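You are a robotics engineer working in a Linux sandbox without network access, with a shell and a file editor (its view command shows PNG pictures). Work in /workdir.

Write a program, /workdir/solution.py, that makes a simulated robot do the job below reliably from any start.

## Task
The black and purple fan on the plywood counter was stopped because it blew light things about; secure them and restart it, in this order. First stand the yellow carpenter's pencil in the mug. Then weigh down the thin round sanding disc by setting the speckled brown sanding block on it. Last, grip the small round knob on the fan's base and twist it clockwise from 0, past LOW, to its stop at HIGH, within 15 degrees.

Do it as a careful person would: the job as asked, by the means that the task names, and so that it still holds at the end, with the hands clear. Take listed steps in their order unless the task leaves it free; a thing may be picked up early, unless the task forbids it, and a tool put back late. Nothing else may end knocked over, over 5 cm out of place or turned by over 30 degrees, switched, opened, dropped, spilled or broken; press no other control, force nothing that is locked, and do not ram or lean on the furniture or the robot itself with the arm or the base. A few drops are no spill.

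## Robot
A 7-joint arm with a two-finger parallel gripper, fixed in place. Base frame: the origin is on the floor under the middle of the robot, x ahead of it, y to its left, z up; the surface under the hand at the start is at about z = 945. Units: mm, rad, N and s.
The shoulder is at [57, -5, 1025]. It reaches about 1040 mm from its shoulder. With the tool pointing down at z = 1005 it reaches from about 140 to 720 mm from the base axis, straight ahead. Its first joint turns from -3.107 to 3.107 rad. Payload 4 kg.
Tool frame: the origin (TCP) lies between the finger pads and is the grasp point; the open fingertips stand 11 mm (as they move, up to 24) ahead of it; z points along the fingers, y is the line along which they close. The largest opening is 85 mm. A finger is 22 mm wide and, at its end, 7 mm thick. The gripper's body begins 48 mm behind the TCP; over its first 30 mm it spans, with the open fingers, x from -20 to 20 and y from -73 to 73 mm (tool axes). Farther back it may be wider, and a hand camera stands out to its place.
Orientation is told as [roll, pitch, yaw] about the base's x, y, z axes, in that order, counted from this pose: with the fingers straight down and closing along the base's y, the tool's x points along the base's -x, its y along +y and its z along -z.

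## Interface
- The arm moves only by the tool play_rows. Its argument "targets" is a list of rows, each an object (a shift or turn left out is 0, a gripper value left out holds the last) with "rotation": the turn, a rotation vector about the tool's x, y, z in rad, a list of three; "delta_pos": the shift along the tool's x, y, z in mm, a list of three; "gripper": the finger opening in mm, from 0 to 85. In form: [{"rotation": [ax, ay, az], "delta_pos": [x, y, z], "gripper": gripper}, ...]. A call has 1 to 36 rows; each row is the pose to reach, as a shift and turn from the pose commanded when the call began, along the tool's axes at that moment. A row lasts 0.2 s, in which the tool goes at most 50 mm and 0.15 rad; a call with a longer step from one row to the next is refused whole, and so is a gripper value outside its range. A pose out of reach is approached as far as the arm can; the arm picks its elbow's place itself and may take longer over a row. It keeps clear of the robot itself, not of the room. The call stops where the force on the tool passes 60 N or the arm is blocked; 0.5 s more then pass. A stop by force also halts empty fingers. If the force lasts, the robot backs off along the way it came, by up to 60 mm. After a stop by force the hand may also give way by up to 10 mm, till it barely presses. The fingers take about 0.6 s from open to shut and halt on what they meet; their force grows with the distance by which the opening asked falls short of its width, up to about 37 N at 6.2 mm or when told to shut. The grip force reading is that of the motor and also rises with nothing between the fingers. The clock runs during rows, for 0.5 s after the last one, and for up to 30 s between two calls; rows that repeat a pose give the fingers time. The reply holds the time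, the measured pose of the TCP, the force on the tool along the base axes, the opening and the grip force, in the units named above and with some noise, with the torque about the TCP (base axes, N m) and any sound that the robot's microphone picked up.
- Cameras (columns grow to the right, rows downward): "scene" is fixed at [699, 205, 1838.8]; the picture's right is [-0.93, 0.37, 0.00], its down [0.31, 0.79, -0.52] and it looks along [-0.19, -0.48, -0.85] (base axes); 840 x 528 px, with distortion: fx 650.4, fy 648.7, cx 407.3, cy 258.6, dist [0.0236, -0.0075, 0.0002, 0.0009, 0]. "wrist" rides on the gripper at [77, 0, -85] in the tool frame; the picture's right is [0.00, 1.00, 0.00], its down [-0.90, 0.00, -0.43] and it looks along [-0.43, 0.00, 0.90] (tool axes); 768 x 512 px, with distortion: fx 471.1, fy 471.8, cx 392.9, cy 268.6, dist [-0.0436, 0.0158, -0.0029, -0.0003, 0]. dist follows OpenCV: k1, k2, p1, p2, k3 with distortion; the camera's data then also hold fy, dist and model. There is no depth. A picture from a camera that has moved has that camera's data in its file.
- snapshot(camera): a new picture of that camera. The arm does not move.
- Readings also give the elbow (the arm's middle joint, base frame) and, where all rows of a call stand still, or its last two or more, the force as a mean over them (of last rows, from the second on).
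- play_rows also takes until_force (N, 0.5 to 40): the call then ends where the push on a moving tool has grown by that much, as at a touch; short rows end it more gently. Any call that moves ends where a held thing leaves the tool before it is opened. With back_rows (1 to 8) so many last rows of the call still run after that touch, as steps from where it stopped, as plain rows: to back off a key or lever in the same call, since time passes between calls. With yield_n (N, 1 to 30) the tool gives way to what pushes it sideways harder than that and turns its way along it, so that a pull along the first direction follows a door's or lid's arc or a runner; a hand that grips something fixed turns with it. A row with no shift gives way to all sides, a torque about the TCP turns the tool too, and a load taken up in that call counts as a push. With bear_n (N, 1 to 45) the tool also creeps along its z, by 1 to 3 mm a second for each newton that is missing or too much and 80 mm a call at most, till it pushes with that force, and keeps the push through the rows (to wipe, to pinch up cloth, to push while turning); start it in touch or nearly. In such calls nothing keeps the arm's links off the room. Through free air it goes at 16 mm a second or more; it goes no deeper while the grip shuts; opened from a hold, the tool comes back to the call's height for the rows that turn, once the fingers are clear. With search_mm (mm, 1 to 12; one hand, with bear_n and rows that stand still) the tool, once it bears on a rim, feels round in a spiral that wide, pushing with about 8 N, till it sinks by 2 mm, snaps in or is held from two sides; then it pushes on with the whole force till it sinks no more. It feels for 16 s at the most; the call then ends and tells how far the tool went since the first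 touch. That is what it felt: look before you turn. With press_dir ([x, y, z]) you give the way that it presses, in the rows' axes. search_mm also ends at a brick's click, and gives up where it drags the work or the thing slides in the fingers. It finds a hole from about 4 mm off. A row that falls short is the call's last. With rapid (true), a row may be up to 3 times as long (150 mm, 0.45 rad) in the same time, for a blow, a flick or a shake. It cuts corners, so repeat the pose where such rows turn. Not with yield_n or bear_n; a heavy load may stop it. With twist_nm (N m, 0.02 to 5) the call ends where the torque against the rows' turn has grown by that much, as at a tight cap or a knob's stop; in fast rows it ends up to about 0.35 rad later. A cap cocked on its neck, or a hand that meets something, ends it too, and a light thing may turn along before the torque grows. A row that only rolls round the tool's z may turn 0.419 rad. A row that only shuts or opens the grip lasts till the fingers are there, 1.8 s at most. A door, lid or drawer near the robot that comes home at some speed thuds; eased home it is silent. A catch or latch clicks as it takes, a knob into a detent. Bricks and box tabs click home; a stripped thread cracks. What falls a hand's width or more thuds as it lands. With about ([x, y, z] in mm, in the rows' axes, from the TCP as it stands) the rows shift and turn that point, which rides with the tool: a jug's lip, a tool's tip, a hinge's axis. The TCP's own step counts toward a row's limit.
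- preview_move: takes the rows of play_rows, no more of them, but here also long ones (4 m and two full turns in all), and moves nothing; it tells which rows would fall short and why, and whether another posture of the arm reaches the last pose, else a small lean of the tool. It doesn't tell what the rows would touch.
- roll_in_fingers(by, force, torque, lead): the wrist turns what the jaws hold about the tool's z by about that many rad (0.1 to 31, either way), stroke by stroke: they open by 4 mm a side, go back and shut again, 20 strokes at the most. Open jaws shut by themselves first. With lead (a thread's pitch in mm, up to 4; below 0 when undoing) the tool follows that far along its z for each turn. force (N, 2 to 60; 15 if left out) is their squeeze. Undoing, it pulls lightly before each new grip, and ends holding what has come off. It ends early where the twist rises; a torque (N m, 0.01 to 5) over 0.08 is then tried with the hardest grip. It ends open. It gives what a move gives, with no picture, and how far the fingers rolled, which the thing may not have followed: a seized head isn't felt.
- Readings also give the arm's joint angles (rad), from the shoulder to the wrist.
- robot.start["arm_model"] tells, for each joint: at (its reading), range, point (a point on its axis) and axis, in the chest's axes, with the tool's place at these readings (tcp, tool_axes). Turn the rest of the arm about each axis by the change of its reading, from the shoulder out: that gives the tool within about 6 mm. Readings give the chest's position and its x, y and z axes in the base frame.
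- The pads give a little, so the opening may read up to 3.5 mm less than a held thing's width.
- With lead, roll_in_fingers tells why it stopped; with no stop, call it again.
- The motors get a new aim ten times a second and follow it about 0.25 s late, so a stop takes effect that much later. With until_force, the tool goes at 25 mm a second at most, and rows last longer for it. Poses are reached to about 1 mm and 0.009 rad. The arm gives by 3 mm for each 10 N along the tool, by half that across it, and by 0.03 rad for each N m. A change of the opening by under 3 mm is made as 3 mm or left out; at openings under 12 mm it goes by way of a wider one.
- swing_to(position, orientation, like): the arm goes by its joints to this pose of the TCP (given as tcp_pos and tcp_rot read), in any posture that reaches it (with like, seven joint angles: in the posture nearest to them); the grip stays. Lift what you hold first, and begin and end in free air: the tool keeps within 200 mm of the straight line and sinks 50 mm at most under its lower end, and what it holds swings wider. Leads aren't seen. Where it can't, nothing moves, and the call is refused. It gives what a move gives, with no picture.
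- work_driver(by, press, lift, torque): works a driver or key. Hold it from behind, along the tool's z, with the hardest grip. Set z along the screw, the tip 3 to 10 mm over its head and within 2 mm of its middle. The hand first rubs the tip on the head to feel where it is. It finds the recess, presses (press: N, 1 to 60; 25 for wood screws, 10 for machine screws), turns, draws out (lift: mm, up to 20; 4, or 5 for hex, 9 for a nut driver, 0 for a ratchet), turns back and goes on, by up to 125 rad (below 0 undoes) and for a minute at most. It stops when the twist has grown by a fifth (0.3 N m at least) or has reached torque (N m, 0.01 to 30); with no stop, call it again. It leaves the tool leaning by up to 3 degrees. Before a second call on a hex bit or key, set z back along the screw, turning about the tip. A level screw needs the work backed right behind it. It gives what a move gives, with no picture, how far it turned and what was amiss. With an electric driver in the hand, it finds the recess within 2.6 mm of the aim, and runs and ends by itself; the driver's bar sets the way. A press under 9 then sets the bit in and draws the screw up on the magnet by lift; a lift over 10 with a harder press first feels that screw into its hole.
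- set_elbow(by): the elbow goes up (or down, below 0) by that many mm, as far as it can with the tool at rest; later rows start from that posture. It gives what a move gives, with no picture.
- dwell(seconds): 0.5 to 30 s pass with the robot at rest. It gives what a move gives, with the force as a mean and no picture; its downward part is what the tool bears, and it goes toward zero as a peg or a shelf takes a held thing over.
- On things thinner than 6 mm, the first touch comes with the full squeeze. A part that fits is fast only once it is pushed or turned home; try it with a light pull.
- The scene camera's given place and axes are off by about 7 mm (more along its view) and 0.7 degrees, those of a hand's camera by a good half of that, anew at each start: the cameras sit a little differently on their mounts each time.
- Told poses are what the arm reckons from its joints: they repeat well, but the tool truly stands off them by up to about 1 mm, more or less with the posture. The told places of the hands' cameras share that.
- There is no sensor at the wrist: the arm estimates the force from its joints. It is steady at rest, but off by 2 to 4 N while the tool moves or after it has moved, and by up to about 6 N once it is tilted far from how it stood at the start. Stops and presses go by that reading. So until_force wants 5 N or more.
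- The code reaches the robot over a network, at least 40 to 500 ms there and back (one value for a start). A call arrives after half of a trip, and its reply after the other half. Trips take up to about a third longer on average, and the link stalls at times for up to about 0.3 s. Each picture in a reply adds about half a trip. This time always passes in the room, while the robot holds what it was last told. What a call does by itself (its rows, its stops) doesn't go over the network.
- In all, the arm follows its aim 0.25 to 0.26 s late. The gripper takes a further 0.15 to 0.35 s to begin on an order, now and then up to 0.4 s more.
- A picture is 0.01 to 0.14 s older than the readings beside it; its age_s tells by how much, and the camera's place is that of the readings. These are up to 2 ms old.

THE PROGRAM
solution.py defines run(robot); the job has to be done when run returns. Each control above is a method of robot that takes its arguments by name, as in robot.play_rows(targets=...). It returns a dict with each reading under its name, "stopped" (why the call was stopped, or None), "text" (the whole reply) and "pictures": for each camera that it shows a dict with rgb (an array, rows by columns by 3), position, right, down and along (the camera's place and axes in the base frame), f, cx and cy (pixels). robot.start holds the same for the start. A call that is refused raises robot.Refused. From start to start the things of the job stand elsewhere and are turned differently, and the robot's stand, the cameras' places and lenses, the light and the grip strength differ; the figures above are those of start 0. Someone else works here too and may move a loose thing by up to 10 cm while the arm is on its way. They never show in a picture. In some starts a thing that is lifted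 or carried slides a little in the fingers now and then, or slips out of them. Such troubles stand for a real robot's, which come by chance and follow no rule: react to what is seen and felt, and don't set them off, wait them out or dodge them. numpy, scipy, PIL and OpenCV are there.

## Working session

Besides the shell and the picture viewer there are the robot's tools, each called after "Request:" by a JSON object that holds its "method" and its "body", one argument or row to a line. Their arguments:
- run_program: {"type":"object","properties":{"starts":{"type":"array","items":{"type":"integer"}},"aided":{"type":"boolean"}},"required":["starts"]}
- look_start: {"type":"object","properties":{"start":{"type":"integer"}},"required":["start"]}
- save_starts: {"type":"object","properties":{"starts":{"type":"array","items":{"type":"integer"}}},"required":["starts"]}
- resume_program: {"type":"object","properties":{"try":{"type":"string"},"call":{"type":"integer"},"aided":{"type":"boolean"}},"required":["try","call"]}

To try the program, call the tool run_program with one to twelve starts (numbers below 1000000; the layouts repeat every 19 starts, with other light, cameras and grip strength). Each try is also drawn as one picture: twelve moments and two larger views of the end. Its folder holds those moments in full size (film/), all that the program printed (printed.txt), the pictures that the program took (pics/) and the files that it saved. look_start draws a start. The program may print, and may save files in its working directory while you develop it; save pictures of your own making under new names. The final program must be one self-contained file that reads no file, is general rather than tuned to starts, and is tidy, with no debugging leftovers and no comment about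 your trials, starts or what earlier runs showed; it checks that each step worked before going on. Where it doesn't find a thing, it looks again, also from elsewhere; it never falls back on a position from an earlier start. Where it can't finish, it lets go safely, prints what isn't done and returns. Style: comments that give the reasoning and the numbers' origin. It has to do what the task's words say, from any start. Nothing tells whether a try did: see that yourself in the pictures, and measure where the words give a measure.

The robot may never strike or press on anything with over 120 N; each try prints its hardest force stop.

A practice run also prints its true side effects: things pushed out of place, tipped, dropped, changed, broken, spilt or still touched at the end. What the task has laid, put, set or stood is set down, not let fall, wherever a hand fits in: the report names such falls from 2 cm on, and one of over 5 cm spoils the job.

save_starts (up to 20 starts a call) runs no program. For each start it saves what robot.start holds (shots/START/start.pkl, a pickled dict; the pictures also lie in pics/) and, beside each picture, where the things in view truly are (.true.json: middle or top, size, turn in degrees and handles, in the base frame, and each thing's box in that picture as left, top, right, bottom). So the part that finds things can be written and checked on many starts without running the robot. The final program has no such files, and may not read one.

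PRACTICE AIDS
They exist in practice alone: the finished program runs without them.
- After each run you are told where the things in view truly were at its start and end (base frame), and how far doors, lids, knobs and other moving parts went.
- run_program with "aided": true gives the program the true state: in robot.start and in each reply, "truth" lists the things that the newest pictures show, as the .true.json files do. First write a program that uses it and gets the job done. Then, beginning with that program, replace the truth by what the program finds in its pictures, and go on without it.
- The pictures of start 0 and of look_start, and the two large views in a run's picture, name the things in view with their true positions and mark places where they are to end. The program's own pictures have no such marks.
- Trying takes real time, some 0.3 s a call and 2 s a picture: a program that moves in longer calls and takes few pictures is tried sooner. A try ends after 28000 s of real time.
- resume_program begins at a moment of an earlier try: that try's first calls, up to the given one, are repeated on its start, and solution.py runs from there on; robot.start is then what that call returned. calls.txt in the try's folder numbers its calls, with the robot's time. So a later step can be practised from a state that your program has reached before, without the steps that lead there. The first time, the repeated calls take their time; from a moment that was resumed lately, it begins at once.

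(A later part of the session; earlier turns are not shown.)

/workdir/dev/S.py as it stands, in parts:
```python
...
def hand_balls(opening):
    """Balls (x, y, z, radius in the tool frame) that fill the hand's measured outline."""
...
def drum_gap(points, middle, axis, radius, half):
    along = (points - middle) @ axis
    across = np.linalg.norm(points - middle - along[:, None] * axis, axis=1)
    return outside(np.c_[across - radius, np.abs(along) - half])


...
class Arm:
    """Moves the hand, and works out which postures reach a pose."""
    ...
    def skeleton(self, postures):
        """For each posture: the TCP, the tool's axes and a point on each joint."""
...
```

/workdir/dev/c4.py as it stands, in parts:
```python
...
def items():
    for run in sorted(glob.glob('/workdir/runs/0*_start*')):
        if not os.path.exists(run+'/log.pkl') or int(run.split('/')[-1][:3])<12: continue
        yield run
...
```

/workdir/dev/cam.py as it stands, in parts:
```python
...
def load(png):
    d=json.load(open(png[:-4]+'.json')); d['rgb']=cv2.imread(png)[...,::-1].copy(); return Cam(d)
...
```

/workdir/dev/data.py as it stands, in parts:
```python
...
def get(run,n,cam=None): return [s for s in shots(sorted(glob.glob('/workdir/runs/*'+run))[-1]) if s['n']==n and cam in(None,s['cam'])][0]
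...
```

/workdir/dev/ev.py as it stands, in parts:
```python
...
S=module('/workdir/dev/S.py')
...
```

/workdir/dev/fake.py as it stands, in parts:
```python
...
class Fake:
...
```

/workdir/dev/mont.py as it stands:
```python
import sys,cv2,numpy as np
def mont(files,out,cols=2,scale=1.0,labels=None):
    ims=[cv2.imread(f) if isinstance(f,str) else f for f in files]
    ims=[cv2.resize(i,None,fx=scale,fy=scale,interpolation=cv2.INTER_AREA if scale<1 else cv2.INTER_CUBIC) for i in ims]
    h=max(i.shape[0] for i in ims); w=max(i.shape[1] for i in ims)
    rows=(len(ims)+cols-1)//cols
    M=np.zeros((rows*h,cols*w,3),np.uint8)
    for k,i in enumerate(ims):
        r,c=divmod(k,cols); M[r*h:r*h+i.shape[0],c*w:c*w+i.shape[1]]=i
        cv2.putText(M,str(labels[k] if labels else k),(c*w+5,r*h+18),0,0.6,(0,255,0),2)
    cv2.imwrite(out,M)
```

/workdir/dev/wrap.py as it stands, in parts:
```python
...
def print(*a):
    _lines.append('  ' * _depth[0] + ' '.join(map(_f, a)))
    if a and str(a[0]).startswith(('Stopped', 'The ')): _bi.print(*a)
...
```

View /workdir/runs/035_start406/film.png

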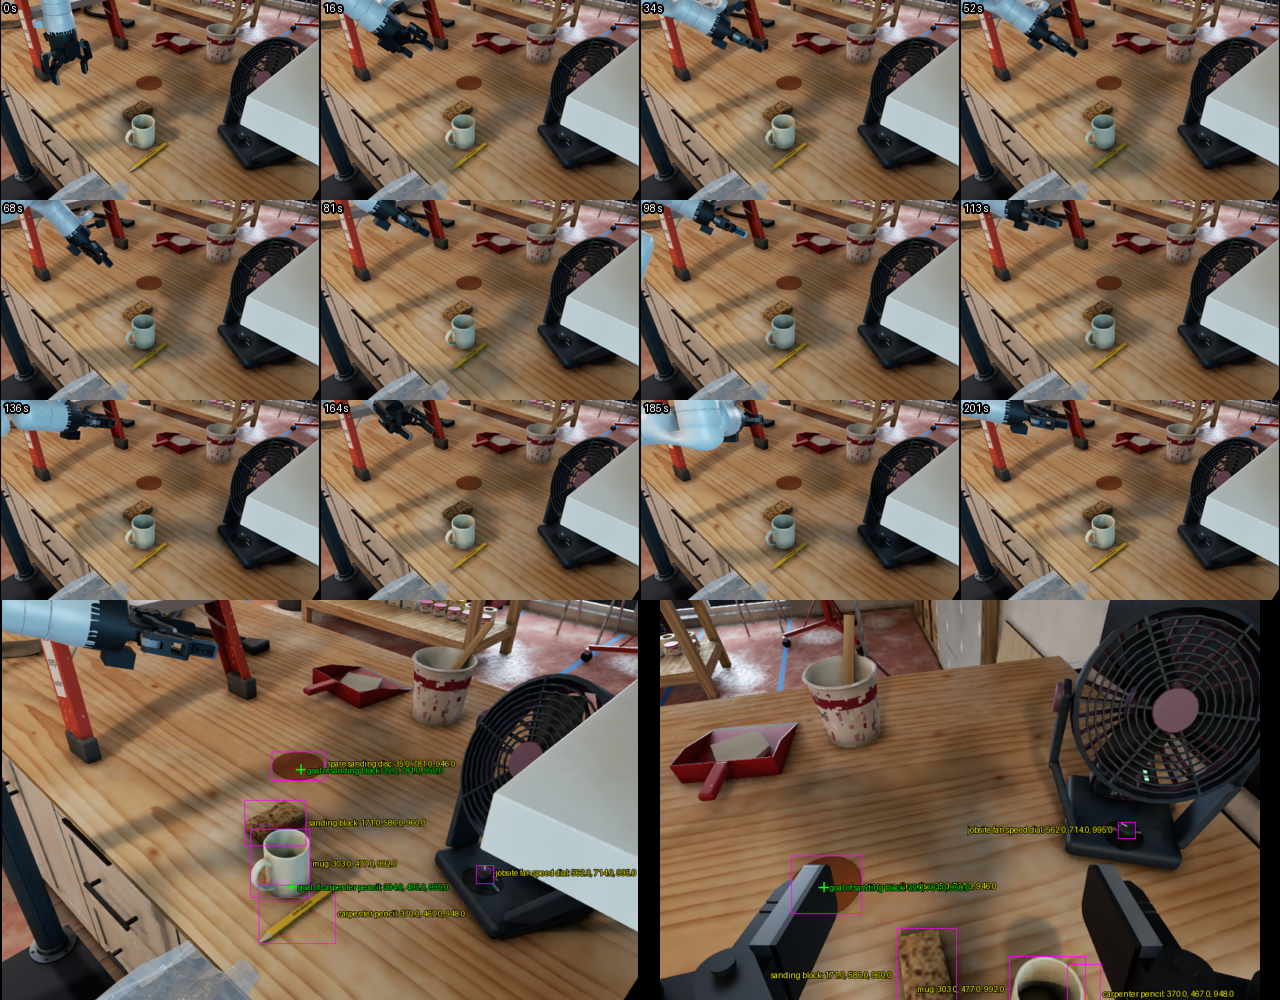

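```bash
cd /workdir; cat runs/035_start406/pics/000_scene.json | tr -d ' \n' | cut -c1-400; echo; ls dev; cat dev/fake.py dev/data.py; grep -c REFUSED runs/*/out.txt | grep -v ":0" | tr '\n' ' '
```

```text
{"position":[818.2,26.7,1653.9],"right":[0.709,0.7052,0.0],"down":[0.4121,-0.4143,-0.8115],"along":[-0.5723,0.5753,-0.5844],"f":716.7,"cx":407.3,"cy":258.6,"fy":714.8,"dist":[0.0236,-0.0075,0.0002,0.0009,0],"model":"radial","age_s":0.039}

S.py
S_old.py
all19.py
build.sh
bundle.pkl
bundle.py
c1.py
c2.py
c3.py
c4.py
c5.py
c6.py
cal.pkl
cam.py
data.py
dbg1.py
dbg2.py
e1.py
e2.pkl
e2.py
e2b.py
e3.py
e4.py
e5.pkl
e5.py
e6.py
ev.py
ex1.py
ex2.py
ex3.py
ex4.py
ex5.py
ex6.py
f1.py
f2.py
f3.py
f4.py
f5.py
fake.py
faults.py
faults2.py
feat0.py
final_1ac0.py
final_b.py
final_c.py
g1.py
g2.py
g3.py
g4.py
g4_new.txt
g4_old.txt
g5.py
g6.py
g7.py
g7a.txt
g7b.txt
inhand.py
ladder.py
lib0.py
logs.py
m1.png
m2.png
marg.py
mc.pkl
mc.py
mk.sh
mkset.py
mkset2.py
mont.py
o3.txt
ov1.py
ov2.py
plan_all.py
r216.py
set.pkl
set2.pkl
src_before_tidy
sum.sh
t1.py
t2.py
t3.py
t4.py
t5.py
truth_eyes.py
v1.py
v2.py
wrap.py
import sys,pickle,json,time,importlib.util; import numpy as np
from scipy.spatial.transform import Rotation
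def module(path):
    sp=importlib.util.spec_from_file_location('S',path); S=importlib.util.module_from_spec(sp); sp.loader.exec_module(S); return S
class Fake:
    class Refused(Exception): pass
    def __init__(s,S,i,shift=None):
        s.S=S; s.start=pickle.load(open(f'/workdir/shots/{i}/start.pkl','rb')); s.arm=S.Arm(s); s.q=s.arm.joints; s.P=s.arm.pose; s.w=85
        s.T=json.load(open(f'/workdir/shots/{i}/pics/000_scene.true.json'))['things']; s.path=[]; s.swings=0; s.rad=0
    def out(s):
        return dict(tcp_pos=s.P.p.tolist(),tcp_rot=Rotation.from_matrix(s.P.R@s.arm.LEVEL).as_euler('xyz').tolist(),stopped=None,grip_width=s.w,contact_force=[0,0,0],moment=[0,0,0],text='',time=0,truth=s.T,**{'joint angles':s.q.round(2).tolist()})
    def snapshot(s,camera): return s.out()
    def swing_to(s,position,orientation,like):
        for q in np.linspace(s.q,like,20): s.path.append(q)
        s.swings+=1; s.rad+=np.abs(s.q-like).max()
        s.q=np.array(like); s.P=s.S.Pose(np.array(position),Rotation.from_euler('xyz',orientation).as_matrix()@s.arm.LEVEL); return s.out()
    def play_rows(s,targets,**kw):
        P0=s.P
        for r in targets:
            s.P=s.S.Pose(P0.p+P0.R@r['delta_pos'],P0.R@s.S.turn(r['rotation'])); s.w=r.get('gripper',s.w) or (15 if s.w<40 else 62)
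            qq=s.arm.postures(s.P)
            if qq is not None: s.q=min(qq,key=lambda q:np.abs(q-s.q).sum()); s.path.append(s.q)
        return s.out()
    def ladder(s):
        "least gap of hand/arm to a rough model of the ladder"
        S=s.S; k=np.array([o for o in s.T if 'dial' in o['name']][0]['centre'],float); k[2]=945
        room={(143,-867):-45,(192,-916):-45,(156,-880):-45,(562,714):90}.get((k[0],k[1]),0)
        Rm=S.turn(np.radians(room)*S.UP); g=1e9; B=S.hand_balls(85); top=0
        for q in s.path:
            p,R,pts=(x[0] for x in s.arm.skeleton(q)); X=np.vstack([B[:,:3]@R.T+p,np.linspace(pts[3],pts[5],5)]); r=np.r_[B[:,3],[52]*5]
            X=(X-k)@Rm; d=np.maximum(880+0.25*X[:,2]-X[:,1],0); d=np.hypot(d,np.maximum(-300-X[:,0],0)); g=min(g,(d-r).min())
            top=max(top,(X[:,2]+945+r)[X[:,1]-r<10].max(initial=0))
        return round(g),round(top)
import sys,glob,pickle,json; sys.path.insert(0,'/workdir/dev')
import numpy as np,cv2
from scipy.spatial.transform import Rotation as Ro
def shots(run):
    "each picture of a logged run, with the arm's last readings and the last known truth of each thing"
    out=[]; T={}; rd=None
    for n,(name,kw,r) in enumerate(pickle.load(open(f'{run}/log.pkl','rb'))):
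        if 'tcp_pos' in r: rd=r
        seen={}
        for o in r.get('truth',[]) if r.get('pictures') else []:
            k=o['name'].split()[-1]; seen[k]=o
        T={**T,**seen}
        for c,p in r.get('pictures',{}).items():
            p=dict(p); p['rgb']=cv2.imdecode(p['png'],1)
            out.append(dict(run=run.split('/')[-1],n=n,cam=c,pic=p,T=T,seen=set(seen),p=np.array(rd['tcp_pos']),R=Ro.from_euler('xyz',rd['tcp_rot']).as_matrix()@np.diag([-1,1,-1.]),w=rd['grip_width']))
    return out
def get(run,n,cam=None): return [s for s in shots(sorted(glob.glob('/workdir/runs/*'+run))[-1]) if s['n']==n and cam in(None,s['cam'])][0]
def dataset(f=lambda s:True):
    for s in pickle.load(open('/workdir/dev/set.pkl','rb')):
        if f(s): s=dict(s); s['pic']=dict(s['pic'],rgb=cv2.imdecode(s['pic']['png'],1)); yield s
runs/009_start3/out.txt:1 runs/011_start64/out.txt:4 runs/011_start65/out.txt:1 runs/011_start66/out.txt:1 runs/011_start71/out.txt:8 runs/015_start102/out.txt:3 runs/015_start95/out.txt:1 runs/016_start101/out.txt:2 runs/016_start102/out.txt:2 runs/017_start105/out.txt:1 runs/018_start121/out.txt:5 runs/018_start125/out.txt:1 runs/019_start133/out.txt:1 runs/019_start140/out.txt:2 runs/019_start142/out.txt:1 runs/024_start11/out.txt:2 runs/035_start406/out.txt:12 
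```

```bash
cd /workdir; grep -H REFUSED runs/*/out.txt | sed 's/runs\///; s/\/out.txt: *REFUSED swing_to//; s/it found no way there; nothing moved//' | tr -s ' ' | cut -c1-200; python - <<'E'
import pickle,numpy as np
log=pickle.load(open('/workdir/runs/035_start406/log.pkl','rb'))
m=log[0][2]['arm_model']; print({k:np.round(v,2).tolist() for k,v in m.items() if k in('range','point')})
for n,(name,kw,r) in enumerate(log[:24]):
    if 'tcp_pos' in r: print(n,name,len(kw.get('targets',[])),r['time'],r['tcp_pos'],np.round(r['joint angles'],2),r['elbow'],r['stopped'],[l[:100] for l in r['text'].split('\n') if 'short' in l or 'post' in l][:1])
E
```

```text
009_start3 
011_start64 {'position': [334.4354438774122, 672.0580828505426, 1277.1262453235254], 'orientation': [-0.4814891943377979, 1.2854448350910705, -2.5077851238496978], 'like': [1.2156359608595366, 0.29184
011_start64 {'position': [447.9037779309216, 442.7565295962911, 1331.9655422966412], 'orientation': [0.680391833462128, 1.1444642036321317, -1.5877065113003832], 'like': [0.8699705940417355, -0.043760
011_start64 {'position': [519.4983747442716, 562.245697178789, 1277.8061667435177], 'orientation': [-0.38438629033540583, 1.3007777001754124, -2.7016178116869716], 'like': [0.9164588148960541, 0.29184
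011_start64 {'position': [179.87916571441622, 433.73369720190055, 1169.8771640703983], 'orientation': [0.0, 0.34571231262863567, -1.4287787710210522], 'like': [1.1827335316532415, 0.1007290255423251, 
011_start65 {'position': [308.5374790034517, -204.73517720742032, 1169.8771640703983], 'orientation': [0.0, 0.34571231262863567, 2.8743428782542013], 'like': [-0.8767832006499643, -0.19828540898180325
011_start66/out.txt: REFUSED play_rows row 1 steps farther than a row can; nothing moved 
011_start71 {'position': [772.9273582421141, 60.77671037104113, 1213.9443418650844], 'orientation': [5.551115123125783e-17, -0.8203047484373347, 0.7853981633974481], 'like': [-0.17750337282225662, 0.6
011_start71 {'position': [772.8692759208792, 61.21788940143796, 1213.9443418650844], 'orientation': [5.551115123125783e-17, -0.8203047484373348, -0.5235987755982987], 'like': [0.32560282246884176, 0.5
011_start71 {'position': [772.8692759208792, 60.852404725788, 1213.9443418650844], 'orientation': [-5.551115123125783e-17, -0.8203047484373348, 0.5235987755982989], 'like': [-0.10070470331038212, 0.51
011_start71 {'position': [772.8327638473628, 61.12974145836431, 1213.9443418650844], 'orientation': [2.7755575615628914e-17, -0.8203047484373349, -0.2617993877991497], 'like': [0.2378565095089252, 0.4
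011_start71 {'position': [772.8327638473628, 60.940552668861656, 1213.9443418650844], 'orientation': [-2.7755575615628914e-17, -0.8203047484373349, 0.26179938779914946], 'like': [0.004969003435179073,
011_start71 {'position': [789.0163250175468, 70.17490786836719, 1212.6916703732613], 'orientation': [0.0, -0.6806784082777884, 0.5235987755982989], 'like': [-0.04834882534816469, 0.6744567498130303, 0
011_start71 {'position': [790.8424569495193, 56.30405873570912, 1212.6916703732613], 'orientation': [2.7755575615628914e-17, -0.6806784082777884, -0.2617993877991497], 'like': [0.19433706949461843, 0.
011_start71 {'position': [789.0163250175468, 51.895386258858785, 1212.6916703732613], 'orientation': [0.0, -0.6806784082777884, -0.5235987755982987], 'like': [0.2605358701584397, 0.7643657024659453, 0
015_start102 
015_start102 
015_start102 
015_start95 
016_start101 from [-0.24 -0.18 -0.02 1.68 -0.28 1.44 0.98] to [-0.61 -0.25 0. 1.73 0. 1.31 -0. ] [ 315.7 -180.5 1168.9]
016_start101 from [-0.24 -0.18 -0.02 1.68 -0.29 1.44 0.97] to [-0.61 -0.25 0. 1.73 0. 1.31 -0. ] [ 316.6 -179.8 1168.9]
016_start102 from [1.47 0.64 0.03 0.58 0.69 1.93 1.68] to [ 1.18 0.12 0. 1.03 -0.1 1.24 0.83] [ 242.3 517.9 1341.9]
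016_start102 from [ 0.77 0.28 0.02 1.19 -0.13 1.34 0.36] to [1.41 0.12 0. 1.03 0.48 1.59 1.25] [ 271.6 417.7 1315.2]
017_start105 from [-1.38 0.32 0.04 0.81 -0.22 1.69 1.13] to [-1.51 0.25 0. 1.44 -0.87 1.86 -1.19] [ 305.7 -289.2 1215.5]
018_start121 from [ 0.24 0.29 -0.36 0.94 0.11 1.93 2.59] to [ 1.3 0.17 0. 1.03 0. 1.34 -0. ] [ 204.4 519.3 1296.5]
018_start121 from [ 1.56 0.63 -0.02 0.84 0.67 1.82 1.42] to [1.44 0.12 0. 1.03 0. 1.2 0.51] [ 131.4 553.9 1349.5]
018_start121 from [ 1.59 0.69 -0.01 1.06 -0.23 0.9 0.45] to [ 1.68 0.42 0. 1.16 0. 0.97 -0. ] [ -13.9 653.5 1151.2]
018_start121 from [ 1.6 0.47 0. 0.7 -0.01 1.38 0. ] to [ 1.69 0.42 0. 1.16 0. 0.97 -0. ] [ -15.9 653.8 1151.2]
018_start121 from [ 0.65 0.56 -0.06 1.35 -1.15 0.58 1.44] to [ 1.3 -0.19 0. 1.35 0. 1.03 0. ] [ 183.2 443.1 1380. ]
018_start125 from [-0.74 0.32 0.03 0.82 -0.27 1.58 0.99] to [-0.39 0.17 0. 1.54 -0.89 1.8 -1.22] [ 414. 106. 1215.5]
019_start133 from [-0.49 0.1 0.01 1.27 -0.46 1.15 0.07] to [-0.62 0.62 0. 0.75 -0.84 1.78 -1.66] [ 624. -124.3 1219.1]
019_start140 from [ 1.57 0.63 -0.03 0.83 0.67 1.83 1.42] to [1.44 0.12 0. 1.03 0. 1.2 0.51] [ 130.5 554.3 1349.9]
019_start140 from [ 1.41 0.32 0.04 1.14 -0.02 1.33 0.01] to [ 1.42 0.17 0. 0.94 0. 1.69 -0. ] [ 129.9 451.4 1288.9]
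019_start142 from [ 0.12 -0.03 0.05 1.54 0.67 1.36 -1.01] to [-0.1 0.47 0. 1. 0.82 1.76 1.53] [ 504. -268.6 1219.1]
024_start11 from [ 0.51 0.08 -0.02 1.1 0. 1.96 2.61] to [-0.47 -0.34 0. 1.45 0. 1.09 -0. ] [ 408.4 -178.4 1380. ]
024_start11 from [-0.51 0.04 -0.13 1.49 0.01 1.27 -0.01] to [-0.47 -0.34 0. 1.45 0. 1.09 -0. ] [ 408.4 -178.4 1380. ]
035_start406 from [ 1.28 0.13 0.02 1.12 -0. 1.89 1.88] to [ 1.29 -0.34 0. 1.7 0. 0.55 -0. ] [ 189.1 441.5 1380. ]
035_start406 from [ 0.03 -0.01 -1.41 1.61 0.33 0.72 -0.25] to [ 1.29 -0.27 0. 1.54 0. 0.8 -0. ] [ 189.1 441.5 1380. ]
035_start406 from [-0.04 0.55 -2.37 1.53 1.25 1.33 -0.84] to [ 0.62 0.12 -1.18 1.44 0.63 1.18 -0.42] [ 132.1 488.4 1231.2]
035_start406 from [ 0.53 0.41 -1.72 1.45 1.06 1.46 -0.71] to [ 1.29 -0.19 0. 1.36 0. 1.03 -0. ] [ 189.1 441.5 1380. ]
035_start406 from [ 0.09 0.48 -2.19 1.34 1.06 1.45 -0.68] to [ 0.99 0.11 -1.1 1.45 1.1 1.33 -0.98] [ 111.2 496.2 1306.8]
035_start406 from [ 0.88 0.5 -1.78 1.45 1.55 1.82 -1.11] to [ 1.9 -0.14 0. 1.57 1.14 1.22 -1.27] [ 189.1 441.5 1380. ]
035_start406 from [ 1.43 -0.04 -0.2 1.66 1.03 1.42 -1.1 ] to [ 1.84 -0.1 0. 1.41 0.94 1.28 -1.09] [ 189.1 441.5 1380. ]
035_start406 from [ 3.06 -0.23 1.05 1.59 1.24 1.62 -1.23] to [ 1.76 -0.04 0. 1.23 0.77 1.38 -0.92] [ 189.1 441.5 1380. ]
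035_start406 from [ 1.2 0.4 -0.04 1.88 -0.07 1.87 0.12] to [ 1.96 0.22 0. 1.19 1.24 1.77 -1.47] [ 189.1 441.5 1380. ]
035_start406 from [ 1.4 0.31 -0.79 1.21 1.41 1.97 -1.45] to [ 1.92 0.24 0. 1.04 1.12 1.8 -1.35] [ 189.1 441.5 1380. ]
035_start406 from [ 1.37 0.36 -0.91 1.11 1.47 2.04 -1.44] to [ 1.86 0.27 0. 0.87 1. 1.86 -1.24] [ 189.1 441.5 1380. ]
035_start406 from [ 0.9 -0.12 -0.05 1.44 -0.62 1.16 0.74] to [ 1.29 -0.34 0. 1.7 0. 0.55 -0. ] [ 189.1 441.5 1380. ]
{'range': [[-3.05, 3.05], [-2.2, 2.2], [-3.05, 3.05], [0.03, 2.53], [-3.05, 3.05], [-2.04, 2.04], [-3.05, 3.05]], 'point': [[60.0, 0.0, -128.4], [65.2, -1.5, 0.0], [79.1, 23.2, 208.6], [80.9, 51.7, 417.1], [134.4, 242.4, 482.4], [164.5, 338.3, 515.7], [164.3, 338.3, 348.2]]}
0 start 0 0.0 [164.3, 338.3, 1230.9] [ 1.28  0.13  0.02  1.12 -0.    1.89  1.88] [80.9, 51.9, 1442.0] None []
2 play_rows 36 15.6 [188.3, 430.5, 1288.2] [-0.58  0.26 -2.2   1.45  0.44  1.14  0.43] [139.0, -70.0, 1432.1] None []
3 play_rows 24 21.0 [189.2, 441.5, 1379.9] [-1.03  0.39 -2.65  1.69  0.7   0.66 -0.53] [125.1, -142.9, 1414.9] None []
4 swing_to 0 25.3 [181.5, 515.1, 1230.6] [ 0.03 -0.01 -1.41  1.61  0.33  0.72 -0.25] [51.1, -11.0, 1446.0] None []
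5 play_rows 36 33.6 [173.9, 497.6, 1279.3] [-0.33  0.19 -2.05  1.58  0.76  0.9  -0.56] [125.0, -36.8, 1439.0] None []
6 play_rows 36 41.4 [178.9, 456.4, 1358.5] [-0.45  0.38 -2.38  1.54  0.92  1.03 -0.66] [189.1, -81.0, 1416.9] None []
7 play_rows 11 44.1 [181.5, 452.6, 1364.4] [-0.04  0.55 -2.37  1.53  1.25  1.33 -0.84] [275.9, -25.1, 1385.1] None ["out of reach, approached as far as the arm can: row 5 (row 5: the arm would meet the robot's body; s"]
8 play_rows 36 52.1 [140.3, 493.4, 1249.8] [ 0.37  0.44 -1.87  1.49  1.09  1.37 -0.72] [228.0, 50.0, 1408.0] None []
9 play_rows 36 59.8 [131.5, 488.7, 1230.5] [ 0.53  0.42 -1.72  1.44  1.05  1.47 -0.7 ] [211.0, 72.9, 1411.0] None []
10 play_rows 1 60.6 [131.4, 489.0, 1231.4] [ 0.53  0.42 -1.72  1.44  1.06  1.46 -0.71] [208.0, 72.9, 1411.9] None []
11 play_rows 36 68.5 [124.1, 483.2, 1203.5] [ 0.67  0.45 -1.61  1.41  1.03  1.56 -0.68] [205.9, 101.0, 1407.0] None []
12 play_rows 36 76.3 [142.7, 473.6, 1265.5] [ 0.39  0.42 -1.86  1.37  1.    1.5  -0.67] [220.0, 50.0, 1411.1] None []
13 play_rows 31 81.5 [170.8, 454.8, 1344.6] [ 0.09  0.48 -2.19  1.34  1.06  1.45 -0.68] [248.9, 1.0, 1401.0] None ["out of reach, approached as far as the arm can: row 23 (row 23: the arm would meet the robot's body;"]
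14 play_rows 36 89.5 [125.8, 502.2, 1285.5] [ 0.58  0.32 -1.65  1.4   1.13  1.43 -0.86] [170.1, 58.0, 1427.1] None []
15 play_rows 32 97.5 [111.6, 499.4, 1300.8] [ 0.88  0.5  -1.78  1.45  1.55  1.82 -1.11] [197.0, 143.1, 1396.0] None ["out of reach, approached as far as the arm can: row 31 (row 31: the arm would meet the robot's body;"]
16 play_rows 36 105.5 [78.8, 509.1, 1291.1] [ 1.14  0.4  -1.41  1.49  1.53  1.75 -1.18] [136.1, 139.1, 1414.8] None []
17 play_rows 36 113.3 [114.4, 482.5, 1337.3] [ 0.92  0.33 -1.57  1.52  1.56  1.74 -1.28] [148.0, 96.2, 1425.2] None []
18 play_rows 30 114.3 [115.2, 481.6, 1338.0] [ 0.91  0.34 -1.59  1.52  1.56  1.75 -1.28] [151.2, 96.9, 1424.1] None ["out of reach, approached as far as the arm can: row 2 (row 2: the arm would meet the robot's body; s"]
19 swing_to 0 119.0 [296.6, 352.3, 1273.4] [ 1.43 -0.04 -0.2   1.66  1.03  1.42 -1.1 ] [62.9, -18.1, 1445.1] None []
20 play_rows 27 125.5 [259.6, 391.8, 1307.9] [ 3.06 -0.23  1.05  1.6   1.24  1.62 -1.23] [149.9, 1.0, 1436.0] None ["out of reach, approached as far as the arm can: row 11 (row 11: the arm would meet the robot's body;"]
21 play_rows 36 126.7 [259.5, 391.7, 1307.9] [ 3.06 -0.23  1.05  1.6   1.24  1.62 -1.23] [149.9, 1.0, 1436.0] None ["out of reach, approached as far as the arm can: row 2 (row 2: the arm would meet the robot's body; s"]
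22 swing_to 0 131.2 [167.0, 317.0, 1207.7] [ 1.79 -0.23  0.48  1.58  0.03  1.42  0.05] [86.8, -91.1, 1435.0] None []
23 swing_to 0 135.5 [189.1, 441.8, 1380.2] [ 0.68 -0.13  0.    1.56 -1.14  1.22  1.28] [18.9, -40.1, 1441.9] None []
```

```bash
cd /workdir; python - <<'E'
import sys,glob,os,cv2,json; sys.path.insert(0,'/workdir/dev')
import numpy as np
from mont import mont
F=sorted(glob.glob('/workdir/shots/*/pics/000_scene.json'))+sorted(glob.glob('/workdir/runs/*/pics/000_scene.json'))
out=[];seen=set()
for f in F:
    j=json.load(open(f)); A=np.array([j['right'],j['down'],j['along']])
    key=tuple(j['position'])
    if key in seen: continue
    seen.add(key)
    o=A@(np.array([-50,150,1550])-j['position']); u,v=o[0]/o[2]*j['f']+j['cx'],o[1]/o[2]*j['f']+j['cy']
    if o[2]>0 and 0<u<840 and v<528: out.append((v,f,u))
out.sort(reverse=True); print(len(seen),[(round(v),f.split('/')[3],round(u)) for v,f,u in out[:8]])
mont([f[:-4]+'png' for v,f,u in out[:6]],'/workdir/dev/m1.png',3,0.75,[f.split('/')[3] for v,f,u in out[:6]])
E
```

```text
192 [(159, '2002', 20), (63, '1356', 763), (0, '1166', 63), (-39, '015_start97', 778), (-42, '017_start108', 787), (-46, '011_start63', 728), (-46, '3', 729), (-49, '1318', 728)]
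```

View /workdir/dev/m1.png

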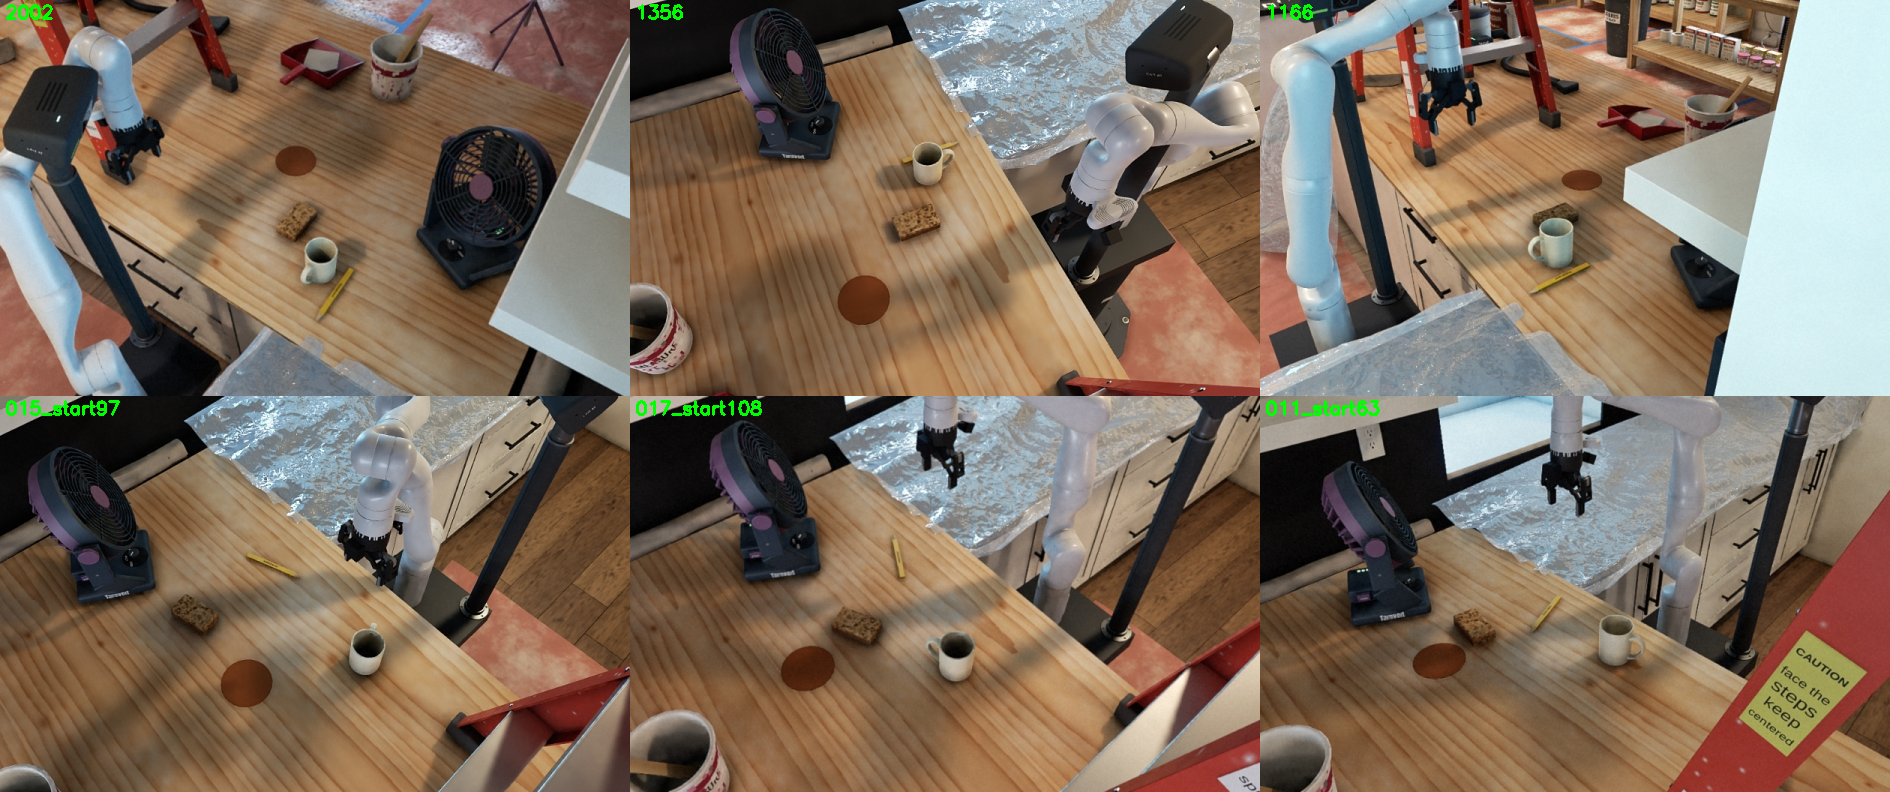

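```bash
cd /workdir; python - <<'E'
import cv2,numpy as np
a=cv2.imread('shots/2002/pics/000_scene.png')[50:500,0:260]; b=cv2.imread('shots/1356/pics/000_scene.png')[0:450,570:830]; c=cv2.imread('shots/1166/pics/000_scene.png')[0:450,0:260]; d=cv2.imread('runs/015_start97/pics/000_scene.png')[0:450,580:840]
out=[]
for im,(x0,y0) in zip((a,b,c,d),((0,50),(570,0),(0,0),(580,0))):
    im=cv2.resize((255*(im/255.)**0.6).astype(np.uint8),None,fx=1.8,fy=1.8,interpolation=cv2.INTER_CUBIC)
    for x in range(-(-x0//50)*50,x0+260,50): cv2.line(im,(int((x-x0)*1.8),0),(int((x-x0)*1.8),900),(0,255,0),1); cv2.putText(im,str(x),(int((x-x0)*1.8)+2,800),0,.45,(0,255,255),1)
    for y in range(y0,y0+450,50): cv2.line(im,(0,int((y-y0)*1.8)),(500,int((y-y0)*1.8)),(0,255,0),1); cv2.putText(im,str(y),(2,int((y-y0)*1.8)+12),0,.45,(0,255,255),1)
    out.append(im)
cv2.imwrite('dev/m1.png',np.hstack(out))
E
```

```text
(no output)
```

View /workdir/dev/m1.png

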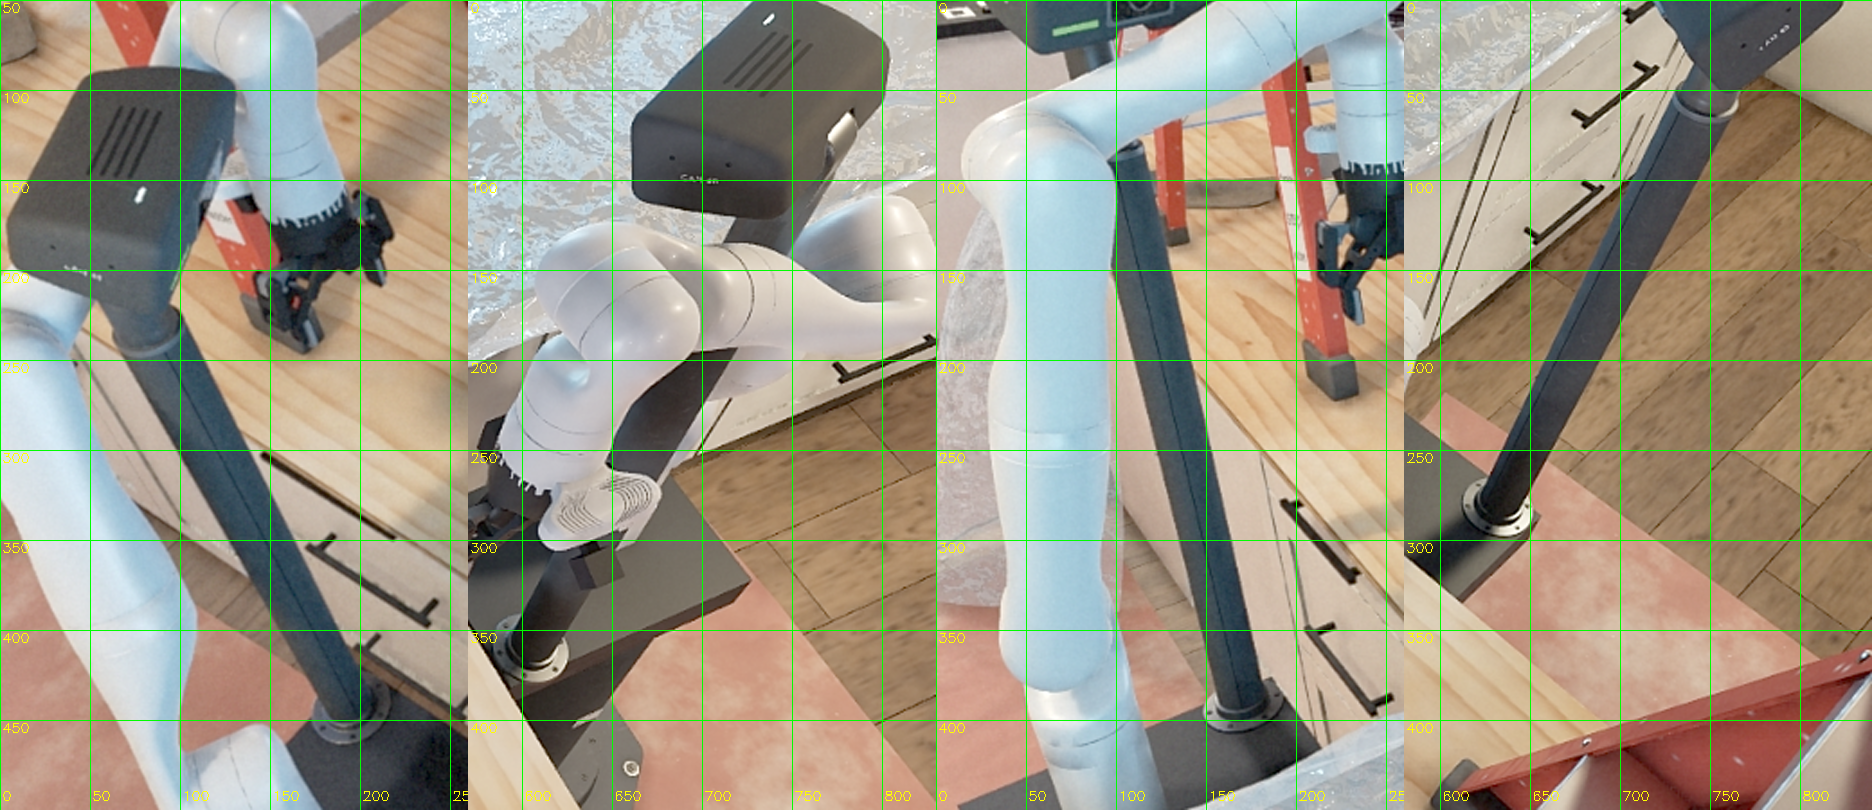

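```bash
cd /workdir; cat > dev/h1.py <<'E'
from ev import *
import glob,re
J={k:json.load(open(f'/workdir/{p}/pics/000_scene.json')) for k,p in dict(a='shots/2002',b='shots/1356',c='shots/1166',d='runs/015_start97').items()}
def ray(k,u,v):
    j=J[k]; d=np.array(j['along'])+np.array(j['right'])*(u-j['cx'])/j['f']+np.array(j['down'])*(v-j['cy'])/j['f']; return np.array(j['position']),d/np.linalg.norm(d)
def tri(**kw):
    R=[ray(k,*v) for k,v in kw.items()]; A=[np.eye(3)-np.outer(d,d) for o,d in R]; X=np.linalg.solve(sum(A),sum(a@o for a,(o,d) in zip(A,R)))
    return X.round(),[round(np.linalg.norm(a@(X-o))) for a,(o,d) in zip(A,R)]
def at(k,u,v,z): o,d=ray(k,u,v); return (o+d*(z-o[2])/d[2]).round()
print({k:j['position'] for k,j in J.items()})
print('foot',tri(a=(195,447),b=(604,366),c=(171,392),d=(634,284)))
print('collar',tri(a=(81,232),d=(748,58),c=(103,82)))
print('top',tri(a=(68,128),b=(736,35)),'led',tri(a=(78,158),b=(736,11)))
z=tri(a=(68,128),b=(736,35))[0][2]
print([at('a',*p,z-10) for p in ((47,88),(130,92),(90,185),(5,165))],[at('b',*p,z-10) for p in ((662,70),(742,88),(803,15))])
E
cd dev; python h1.py
```

```text
{'a': [669.1, -124.2, 2131.0], 'b': [-471.1, 828.5, 2174.7], 'c': [1149.1, -92.7, 1779.1], 'd': [931.8, 450.1, 2157.6]}
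foot (array([-71., 176., 713.]), [18, 14, 27, 17])
collar (array([ -32.,  174., 1416.]), [9, 10, 9])
top (array([ -16.,  193., 1582.]), [10, 10]) led (array([  24.,  165., 1578.]), [14, 14])
[array([-100.,  241., 1572.]), array([  -8.,  291., 1572.]), array([  76.,  154., 1572.]), array([ -29.,  123., 1572.])] [array([ -23.,  289., 1572.]), array([ -87.,  222., 1572.]), array([ -18.,   72., 1572.])]
```

```bash
cd /workdir; cat > dev/h2.py <<'E'
from ev import *
import glob,os
rows=[]
for d in glob.glob('/workdir/shots/*'):
    s=pickle.load(open(d+'/start.pkl','rb')); i=int(os.path.basename(d)); rows.append((i%19,i,s))
for d in glob.glob('/workdir/runs/*/log.pkl'):
    i=int(d.split('start')[1].split('/')[0])
    if i%19==7: rows.append((7,i,pickle.load(open(d,'rb'))[0][2]))
rows.sort(key=lambda r:r[:2])
for l,i,s in rows:
    q=np.array(s['joint angles'])
    if l==7 or abs(q[2])>0.6 or q[0]>0.8: print(l,i,np.round(s['tcp_pos']),np.round(s['tcp_rot'],1),q.round(2),np.round(s['elbow']),np.round(s['pictures']['scene']['position']))
print(len(rows))
E
cd dev; python h2.py
```

```text
0 2014 [ 375.   36. 1231.] [ 0. -0. -0.] [ 1.91 -0.21  1.48  1.25  0.22  1.9   2.79] [  98.  -74. 1437.] [ -55. -571. 1682.]
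1 2015 [ 376.  -20. 1231.] [-0. -0.  0.] [ 1.9  -0.42  1.26  1.25  0.45  1.98  2.67] [ 123. -155. 1411.] [1038.  263. 1572.]
3 3 [ 373.   51. 1231.] [ 0. -0. -0.] [ 1.97 -0.22  1.48  1.25  0.24  1.9   2.72] [ 104.  -76. 1436.] [1042.  423. 2158.]
6 44 [ 376.  -12. 1231.] [ 0. -0. -0.] [ 1.91 -0.41  1.28  1.25  0.43  1.98  2.66] [ 123. -150. 1413.] [ 761.  270. 1902.]
7 7 [  -2.  376. 1231.] [0. 0. 0.] [ 1.03  0.39 -1.25  1.01  0.41  1.97  1.04] [ 148.  129. 1415.] [ 691.  -78. 1662.]
7 26 [ -83.  367. 1231.] [0. 0. 0.] [-0.53 -0.46 -1.7   0.96  2.62 -2.05 -1.44] [-113.   88. 1398.] [ 714.  215. 1870.]
7 45 [  28.  375. 1231.] [0. 0. 0.] [ 1.08  0.28 -0.88  1.03  0.23  1.92  1.28] [ 119.   95. 1430.] [ 700.  -97. 1628.]
7 64 [ 326.  324. 1231.] [0. 0. 0.] [ 0.91  0.3   0.05  0.89 -0.02  1.94  2.27] [ 142.   96. 1426.] [-315.  729. 1873.]
7 102 [ 402.  213. 1231.] [0. 0. 0.] [ 0.48  0.26 -0.12  0.95  0.03  1.92  2.56] [ 159.   45. 1431.] [ 793.   42. 1724.]
7 102 [ 402.  213. 1231.] [0. 0. 0.] [ 0.48  0.26 -0.12  0.95  0.03  1.92  2.56] [ 159.   45. 1431.] [ 793.   42. 1724.]
7 121 [ 422.  181. 1231.] [0. 0. 0.] [ 0.24  0.29 -0.36  0.94  0.11  1.93  2.59] [ 175.   22. 1429.] [-193.  883. 1914.]
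7 140 [ 108.  360. 1231.] [0. 0. 0.] [ 1.46  0.16  0.04  1.09 -0.01  1.9   1.71] [  72.   64. 1440.] [ 529.  -57. 1789.]
7 216 [ 130.  352. 1232.] [ 0.  0. -0.] [ 1.39  0.14  0.02  1.1  -0.    1.89  1.77] [  76.   59. 1441.] [ 201. 1624. 1850.]
7 216 [ 130.  352. 1232.] [ 0.  0. -0.] [ 1.39  0.14  0.02  1.1  -0.    1.89  1.77] [  76.   59. 1441.] [ 201. 1624. 1850.]
7 406 [ 164.  338. 1231.] [0. 0. 0.] [ 1.28  0.13  0.02  1.12 -0.    1.89  1.88] [  81.   52. 1442.] [ 818.   27. 1654.]
7 1014 [ 227.  300. 1231.] [0. 0. 0.] [ 1.09  0.1   0.03  1.15 -0.    1.88  2.09] [  85.   37. 1443.] [ 631.    3. 1790.]
7 1033 [ 396.  185. 1231.] [ 0. -0.  0.] [ 0.35  0.22 -0.22  1.02  0.05  1.91  2.59] [ 146.   25. 1436.] [ 684. -125. 1678.]
7 1052 [ 259.  273. 1270.] [0. 0. 0.] [0.94 0.13 0.   0.99 0.   2.02 2.21] [  97.   42. 1442.] [-295.  958. 1790.]
7 1071 [ 338.  165. 1268.] [0. 0. 0.] [ 0.39  0.1  -0.17  1.03  0.02  2.01  2.59] [  99.   10. 1444.] [ 808.   13. 1733.]
7 1090 [  46.  373. 1231.] [0. 0. 0.] [ 1.23  0.22 -0.53  1.04  0.12  1.91  1.43] [  95.   80. 1436.] [ 807.   12. 2164.]
7 1090 [  46.  373. 1231.] [0. 0. 0.] [ 1.23  0.22 -0.53  1.04  0.12  1.91  1.43] [  95.   80. 1436.] [ 807.   12. 2164.]
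7 1109 [ 109.  360. 1231.] [0. 0. 0.] [ 1.46  0.15  0.04  1.09 -0.01  1.9   1.72] [  72.   64. 1441.] [ 653.   28. 1798.]
7 1128 [ 402.  223. 1231.] [ 0.  0. -0.] [ 0.48  0.28 -0.16  0.93  0.05  1.93  2.53] [ 165.   49. 1429.] [-196. 1033. 1817.]
7 1147 [ -23.  464. 1231.] [0. 0. 0.] [ 1.69  0.47 -0.14  0.64  0.07  2.03  1.36] [  43.  190. 1400.] [ 650.  -48. 1730.]
7 1166 [  70.  370. 1251.] [0. 0. 0.] [ 1.33  0.21 -0.3   0.97  0.07  1.97  1.54] [  86.   82. 1437.] [1149.  -93. 1779.]
7 1166 [  70.  370. 1251.] [0. 0. 0.] [ 1.33  0.21 -0.3   0.97  0.07  1.97  1.54] [  86.   82. 1437.] [1149.  -93. 1779.]
7 1185 [ 193.  323. 1230.] [-0.  0. -0.] [ 1.25  0.12  0.09  1.14 -0.01  1.89  1.97] [  81.   46. 1443.] [-300.  599. 1903.]
7 1204 [  -2.  377. 1231.] [ 0.  0. -0.] [ 1.04  0.38 -1.22  1.01  0.39  1.96  1.06] [ 145.  127. 1417.] [ 467.    7. 1868.]
7 1223 [ 428.  167. 1231.] [0. 0. 0.] [ 0.21  0.28 -0.35  0.94  0.1   1.93  2.63] [ 174.   19. 1429.] [-520.  299. 1674.]
7 1242 [ 100.  362. 1231.] [ 0. -0.  0.] [ 1.53  0.16  0.09  1.09 -0.01  1.9   1.7 ] [  68.   66. 1440.] [ 7.090e+02 -1.000e+00  1.732e+03]
7 1261 [ 308.  215. 1231.] [0. 0. 0.] [ 0.74  0.07  0.04  1.19 -0.    1.88  2.44] [  85.   16. 1445.] [-290.  467. 1918.]
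7 1280 [ 221.  305. 1230.] [0. 0. 0.] [ 1.18  0.11  0.12  1.15 -0.01  1.88  2.08] [  82.   40. 1443.] [ 599.  -82. 1727.]
7 1299 [ 103.  362. 1231.] [0. 0. 0.] [1.45 0.16 0.   1.09 0.   1.9  1.69] [  73.   65. 1440.] [ 727. -361. 1901.]
7 1318 [-112.  365. 1218.] [-0. -0.  0.] [-0.49 -0.5  -1.73  0.96  2.62 -2.05 -1.51] [-130.   88. 1390.] [-471. 1146. 2030.]
7 1337 [ -89.  371. 1218.] [-0. -0.  0.] [-0.54 -0.5  -1.7   0.97  2.62 -2.05 -1.44] [-126.   95. 1390.] [ 652.  197. 1895.]
7 1356 [-111.  359. 1231.] [0. 0. 0.] [ 2.75  0.4   1.35  1.   -0.43  2.    1.53] [ -92.   74. 1410.] [-471.  828. 2175.]
7 1375 [  18.  375. 1231.] [0. 0. 0.] [ 1.07  0.3  -0.97  1.02  0.26  1.93  1.22] [ 125.  101. 1428.] [ 554.  -42. 1792.]
7 2002 [-102.  362. 1231.] [0. 0. 0.] [-0.5  -0.46 -1.73  0.96  2.62 -2.05 -1.5 ] [-116.   82. 1398.] [ 669. -124. 2131.]
8 8 [ 375.  -37. 1231.] [ 0. -0.  0.] [ 1.84 -0.41  1.28  1.25  0.43  1.98  2.74] [ 112. -155. 1413.] [ 969.  210. 1570.]
8 27 [ 374.   40. 1231.] [ 0. -0.  0.] [ 1.98 -0.3   1.4   1.25  0.31  1.92  2.66] [ 116. -102. 1429.] [ 632.  192. 1838.]
8 46 [ 376.  -22. 1231.] [ 0. -0. -0.] [ 1.88 -0.41  1.28  1.25  0.43  1.98  2.69] [ 119. -153. 1413.] [ 749.  248. 1739.]
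9 47 [ 338. -165. 1231.] [-0. -0.  0.] [ 0.09  0.05  0.69  1.22 -0.03  1.88 -2.55] [  85.   -5. 1445.] [ 168. -704. 1894.]
10 48 [ 331. -178. 1231.] [0. 0. 0.] [ 0.01  0.05  0.66  1.22 -0.03  1.88 -2.51] [  86.   -6. 1445.] [1012. -352. 1760.]
15 15 [ 376.    9. 1254.] [0. 0. 0.] [ 2.03 -0.38  1.34  1.15  0.42  2.05  2.63] [ 136. -132. 1417.] [ 692.  478. 1685.]
15 34 [ 368.   75. 1258.] [0. 0. 0.] [ 2.24 -0.37  1.37  1.13  0.41  2.05  2.45] [ 159. -107. 1420.] [1137.  410. 1974.]
107
```

```bash
cd /workdir; cat > dev/h3.py <<'E'
from ev import *
import glob,os,re
from fake import Fake
arm=S.Arm(Fake(S,10))
def gaps(Q):
    p,R,pts=arm.skeleton(Q); B=S.hand_balls(85)
    links=np.concatenate([np.linspace(pts[:,1],pts[:,3],9,axis=1),np.linspace(pts[:,3],pts[:,5],7,axis=1)],1)
    X=np.concatenate([links,p[:,None]+B[:,:3]@R.transpose(0,2,1)],1).reshape(-1,3); r=np.tile(np.r_[[46]*16,B[:,3]],len(p))
    post=S.drum_gap(X,np.array([-45,175,1100.]),S.UP,30,400)-r; head=S.drum_gap(X,np.array([-25,185,1535.]),S.UP,100,50)-r
    return post.min(),head.min()
def nums(s): return np.array([float(x) for x in re.findall(r'-?\d+\.?\d*(?:e-?\d+)?',s)])
A=[];Rf=[]
for d in sorted(glob.glob('/workdir/runs/*/log.pkl')):
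    run=os.path.dirname(d)
    try: log=pickle.load(open(d,'rb'))
    except Exception: continue
    q=None
    for name,kw,r in log:
        if name=='swing_to' and q is not None and kw.get('like') is not None:
            g=np.array(kw['like']); A.append((min(gaps(g)),*gaps(g),*gaps(np.linspace(q,g,15)),os.path.basename(run),g.round(2)))
        if 'joint angles' in r: q=np.array(r['joint angles'])
    if os.path.exists(run+'/out.txt'):
        for l in open(run+'/out.txt'):
            if 'REFUSED swing' in l and 'from [' in l:
                v=nums(l.split('from')[1]); q,g=v[:7],v[7:14]; print('REF %-14s goal post %4.0f head %4.0f path post %4.0f head %4.0f'%(os.path.basename(run),*gaps(g),*gaps(np.linspace(q,g,15))),v[14:].round())
A.sort(key=lambda a:a[0]); print(len(A))
for a in A[:30]: print('ok  %-14s goal post %4.0f head %4.0f path post %4.0f head %4.0f'%(a[5],*a[1:5]),a[6])
E
cd dev; python h3.py
```

```text
Traceback (most recent call last):
  File "/workdir/dev/h3.py", line 18, in <module>
    for name,kw,r in log:
        ^^^^^^^^^
ValueError: too many values to unpack (expected 3)
```

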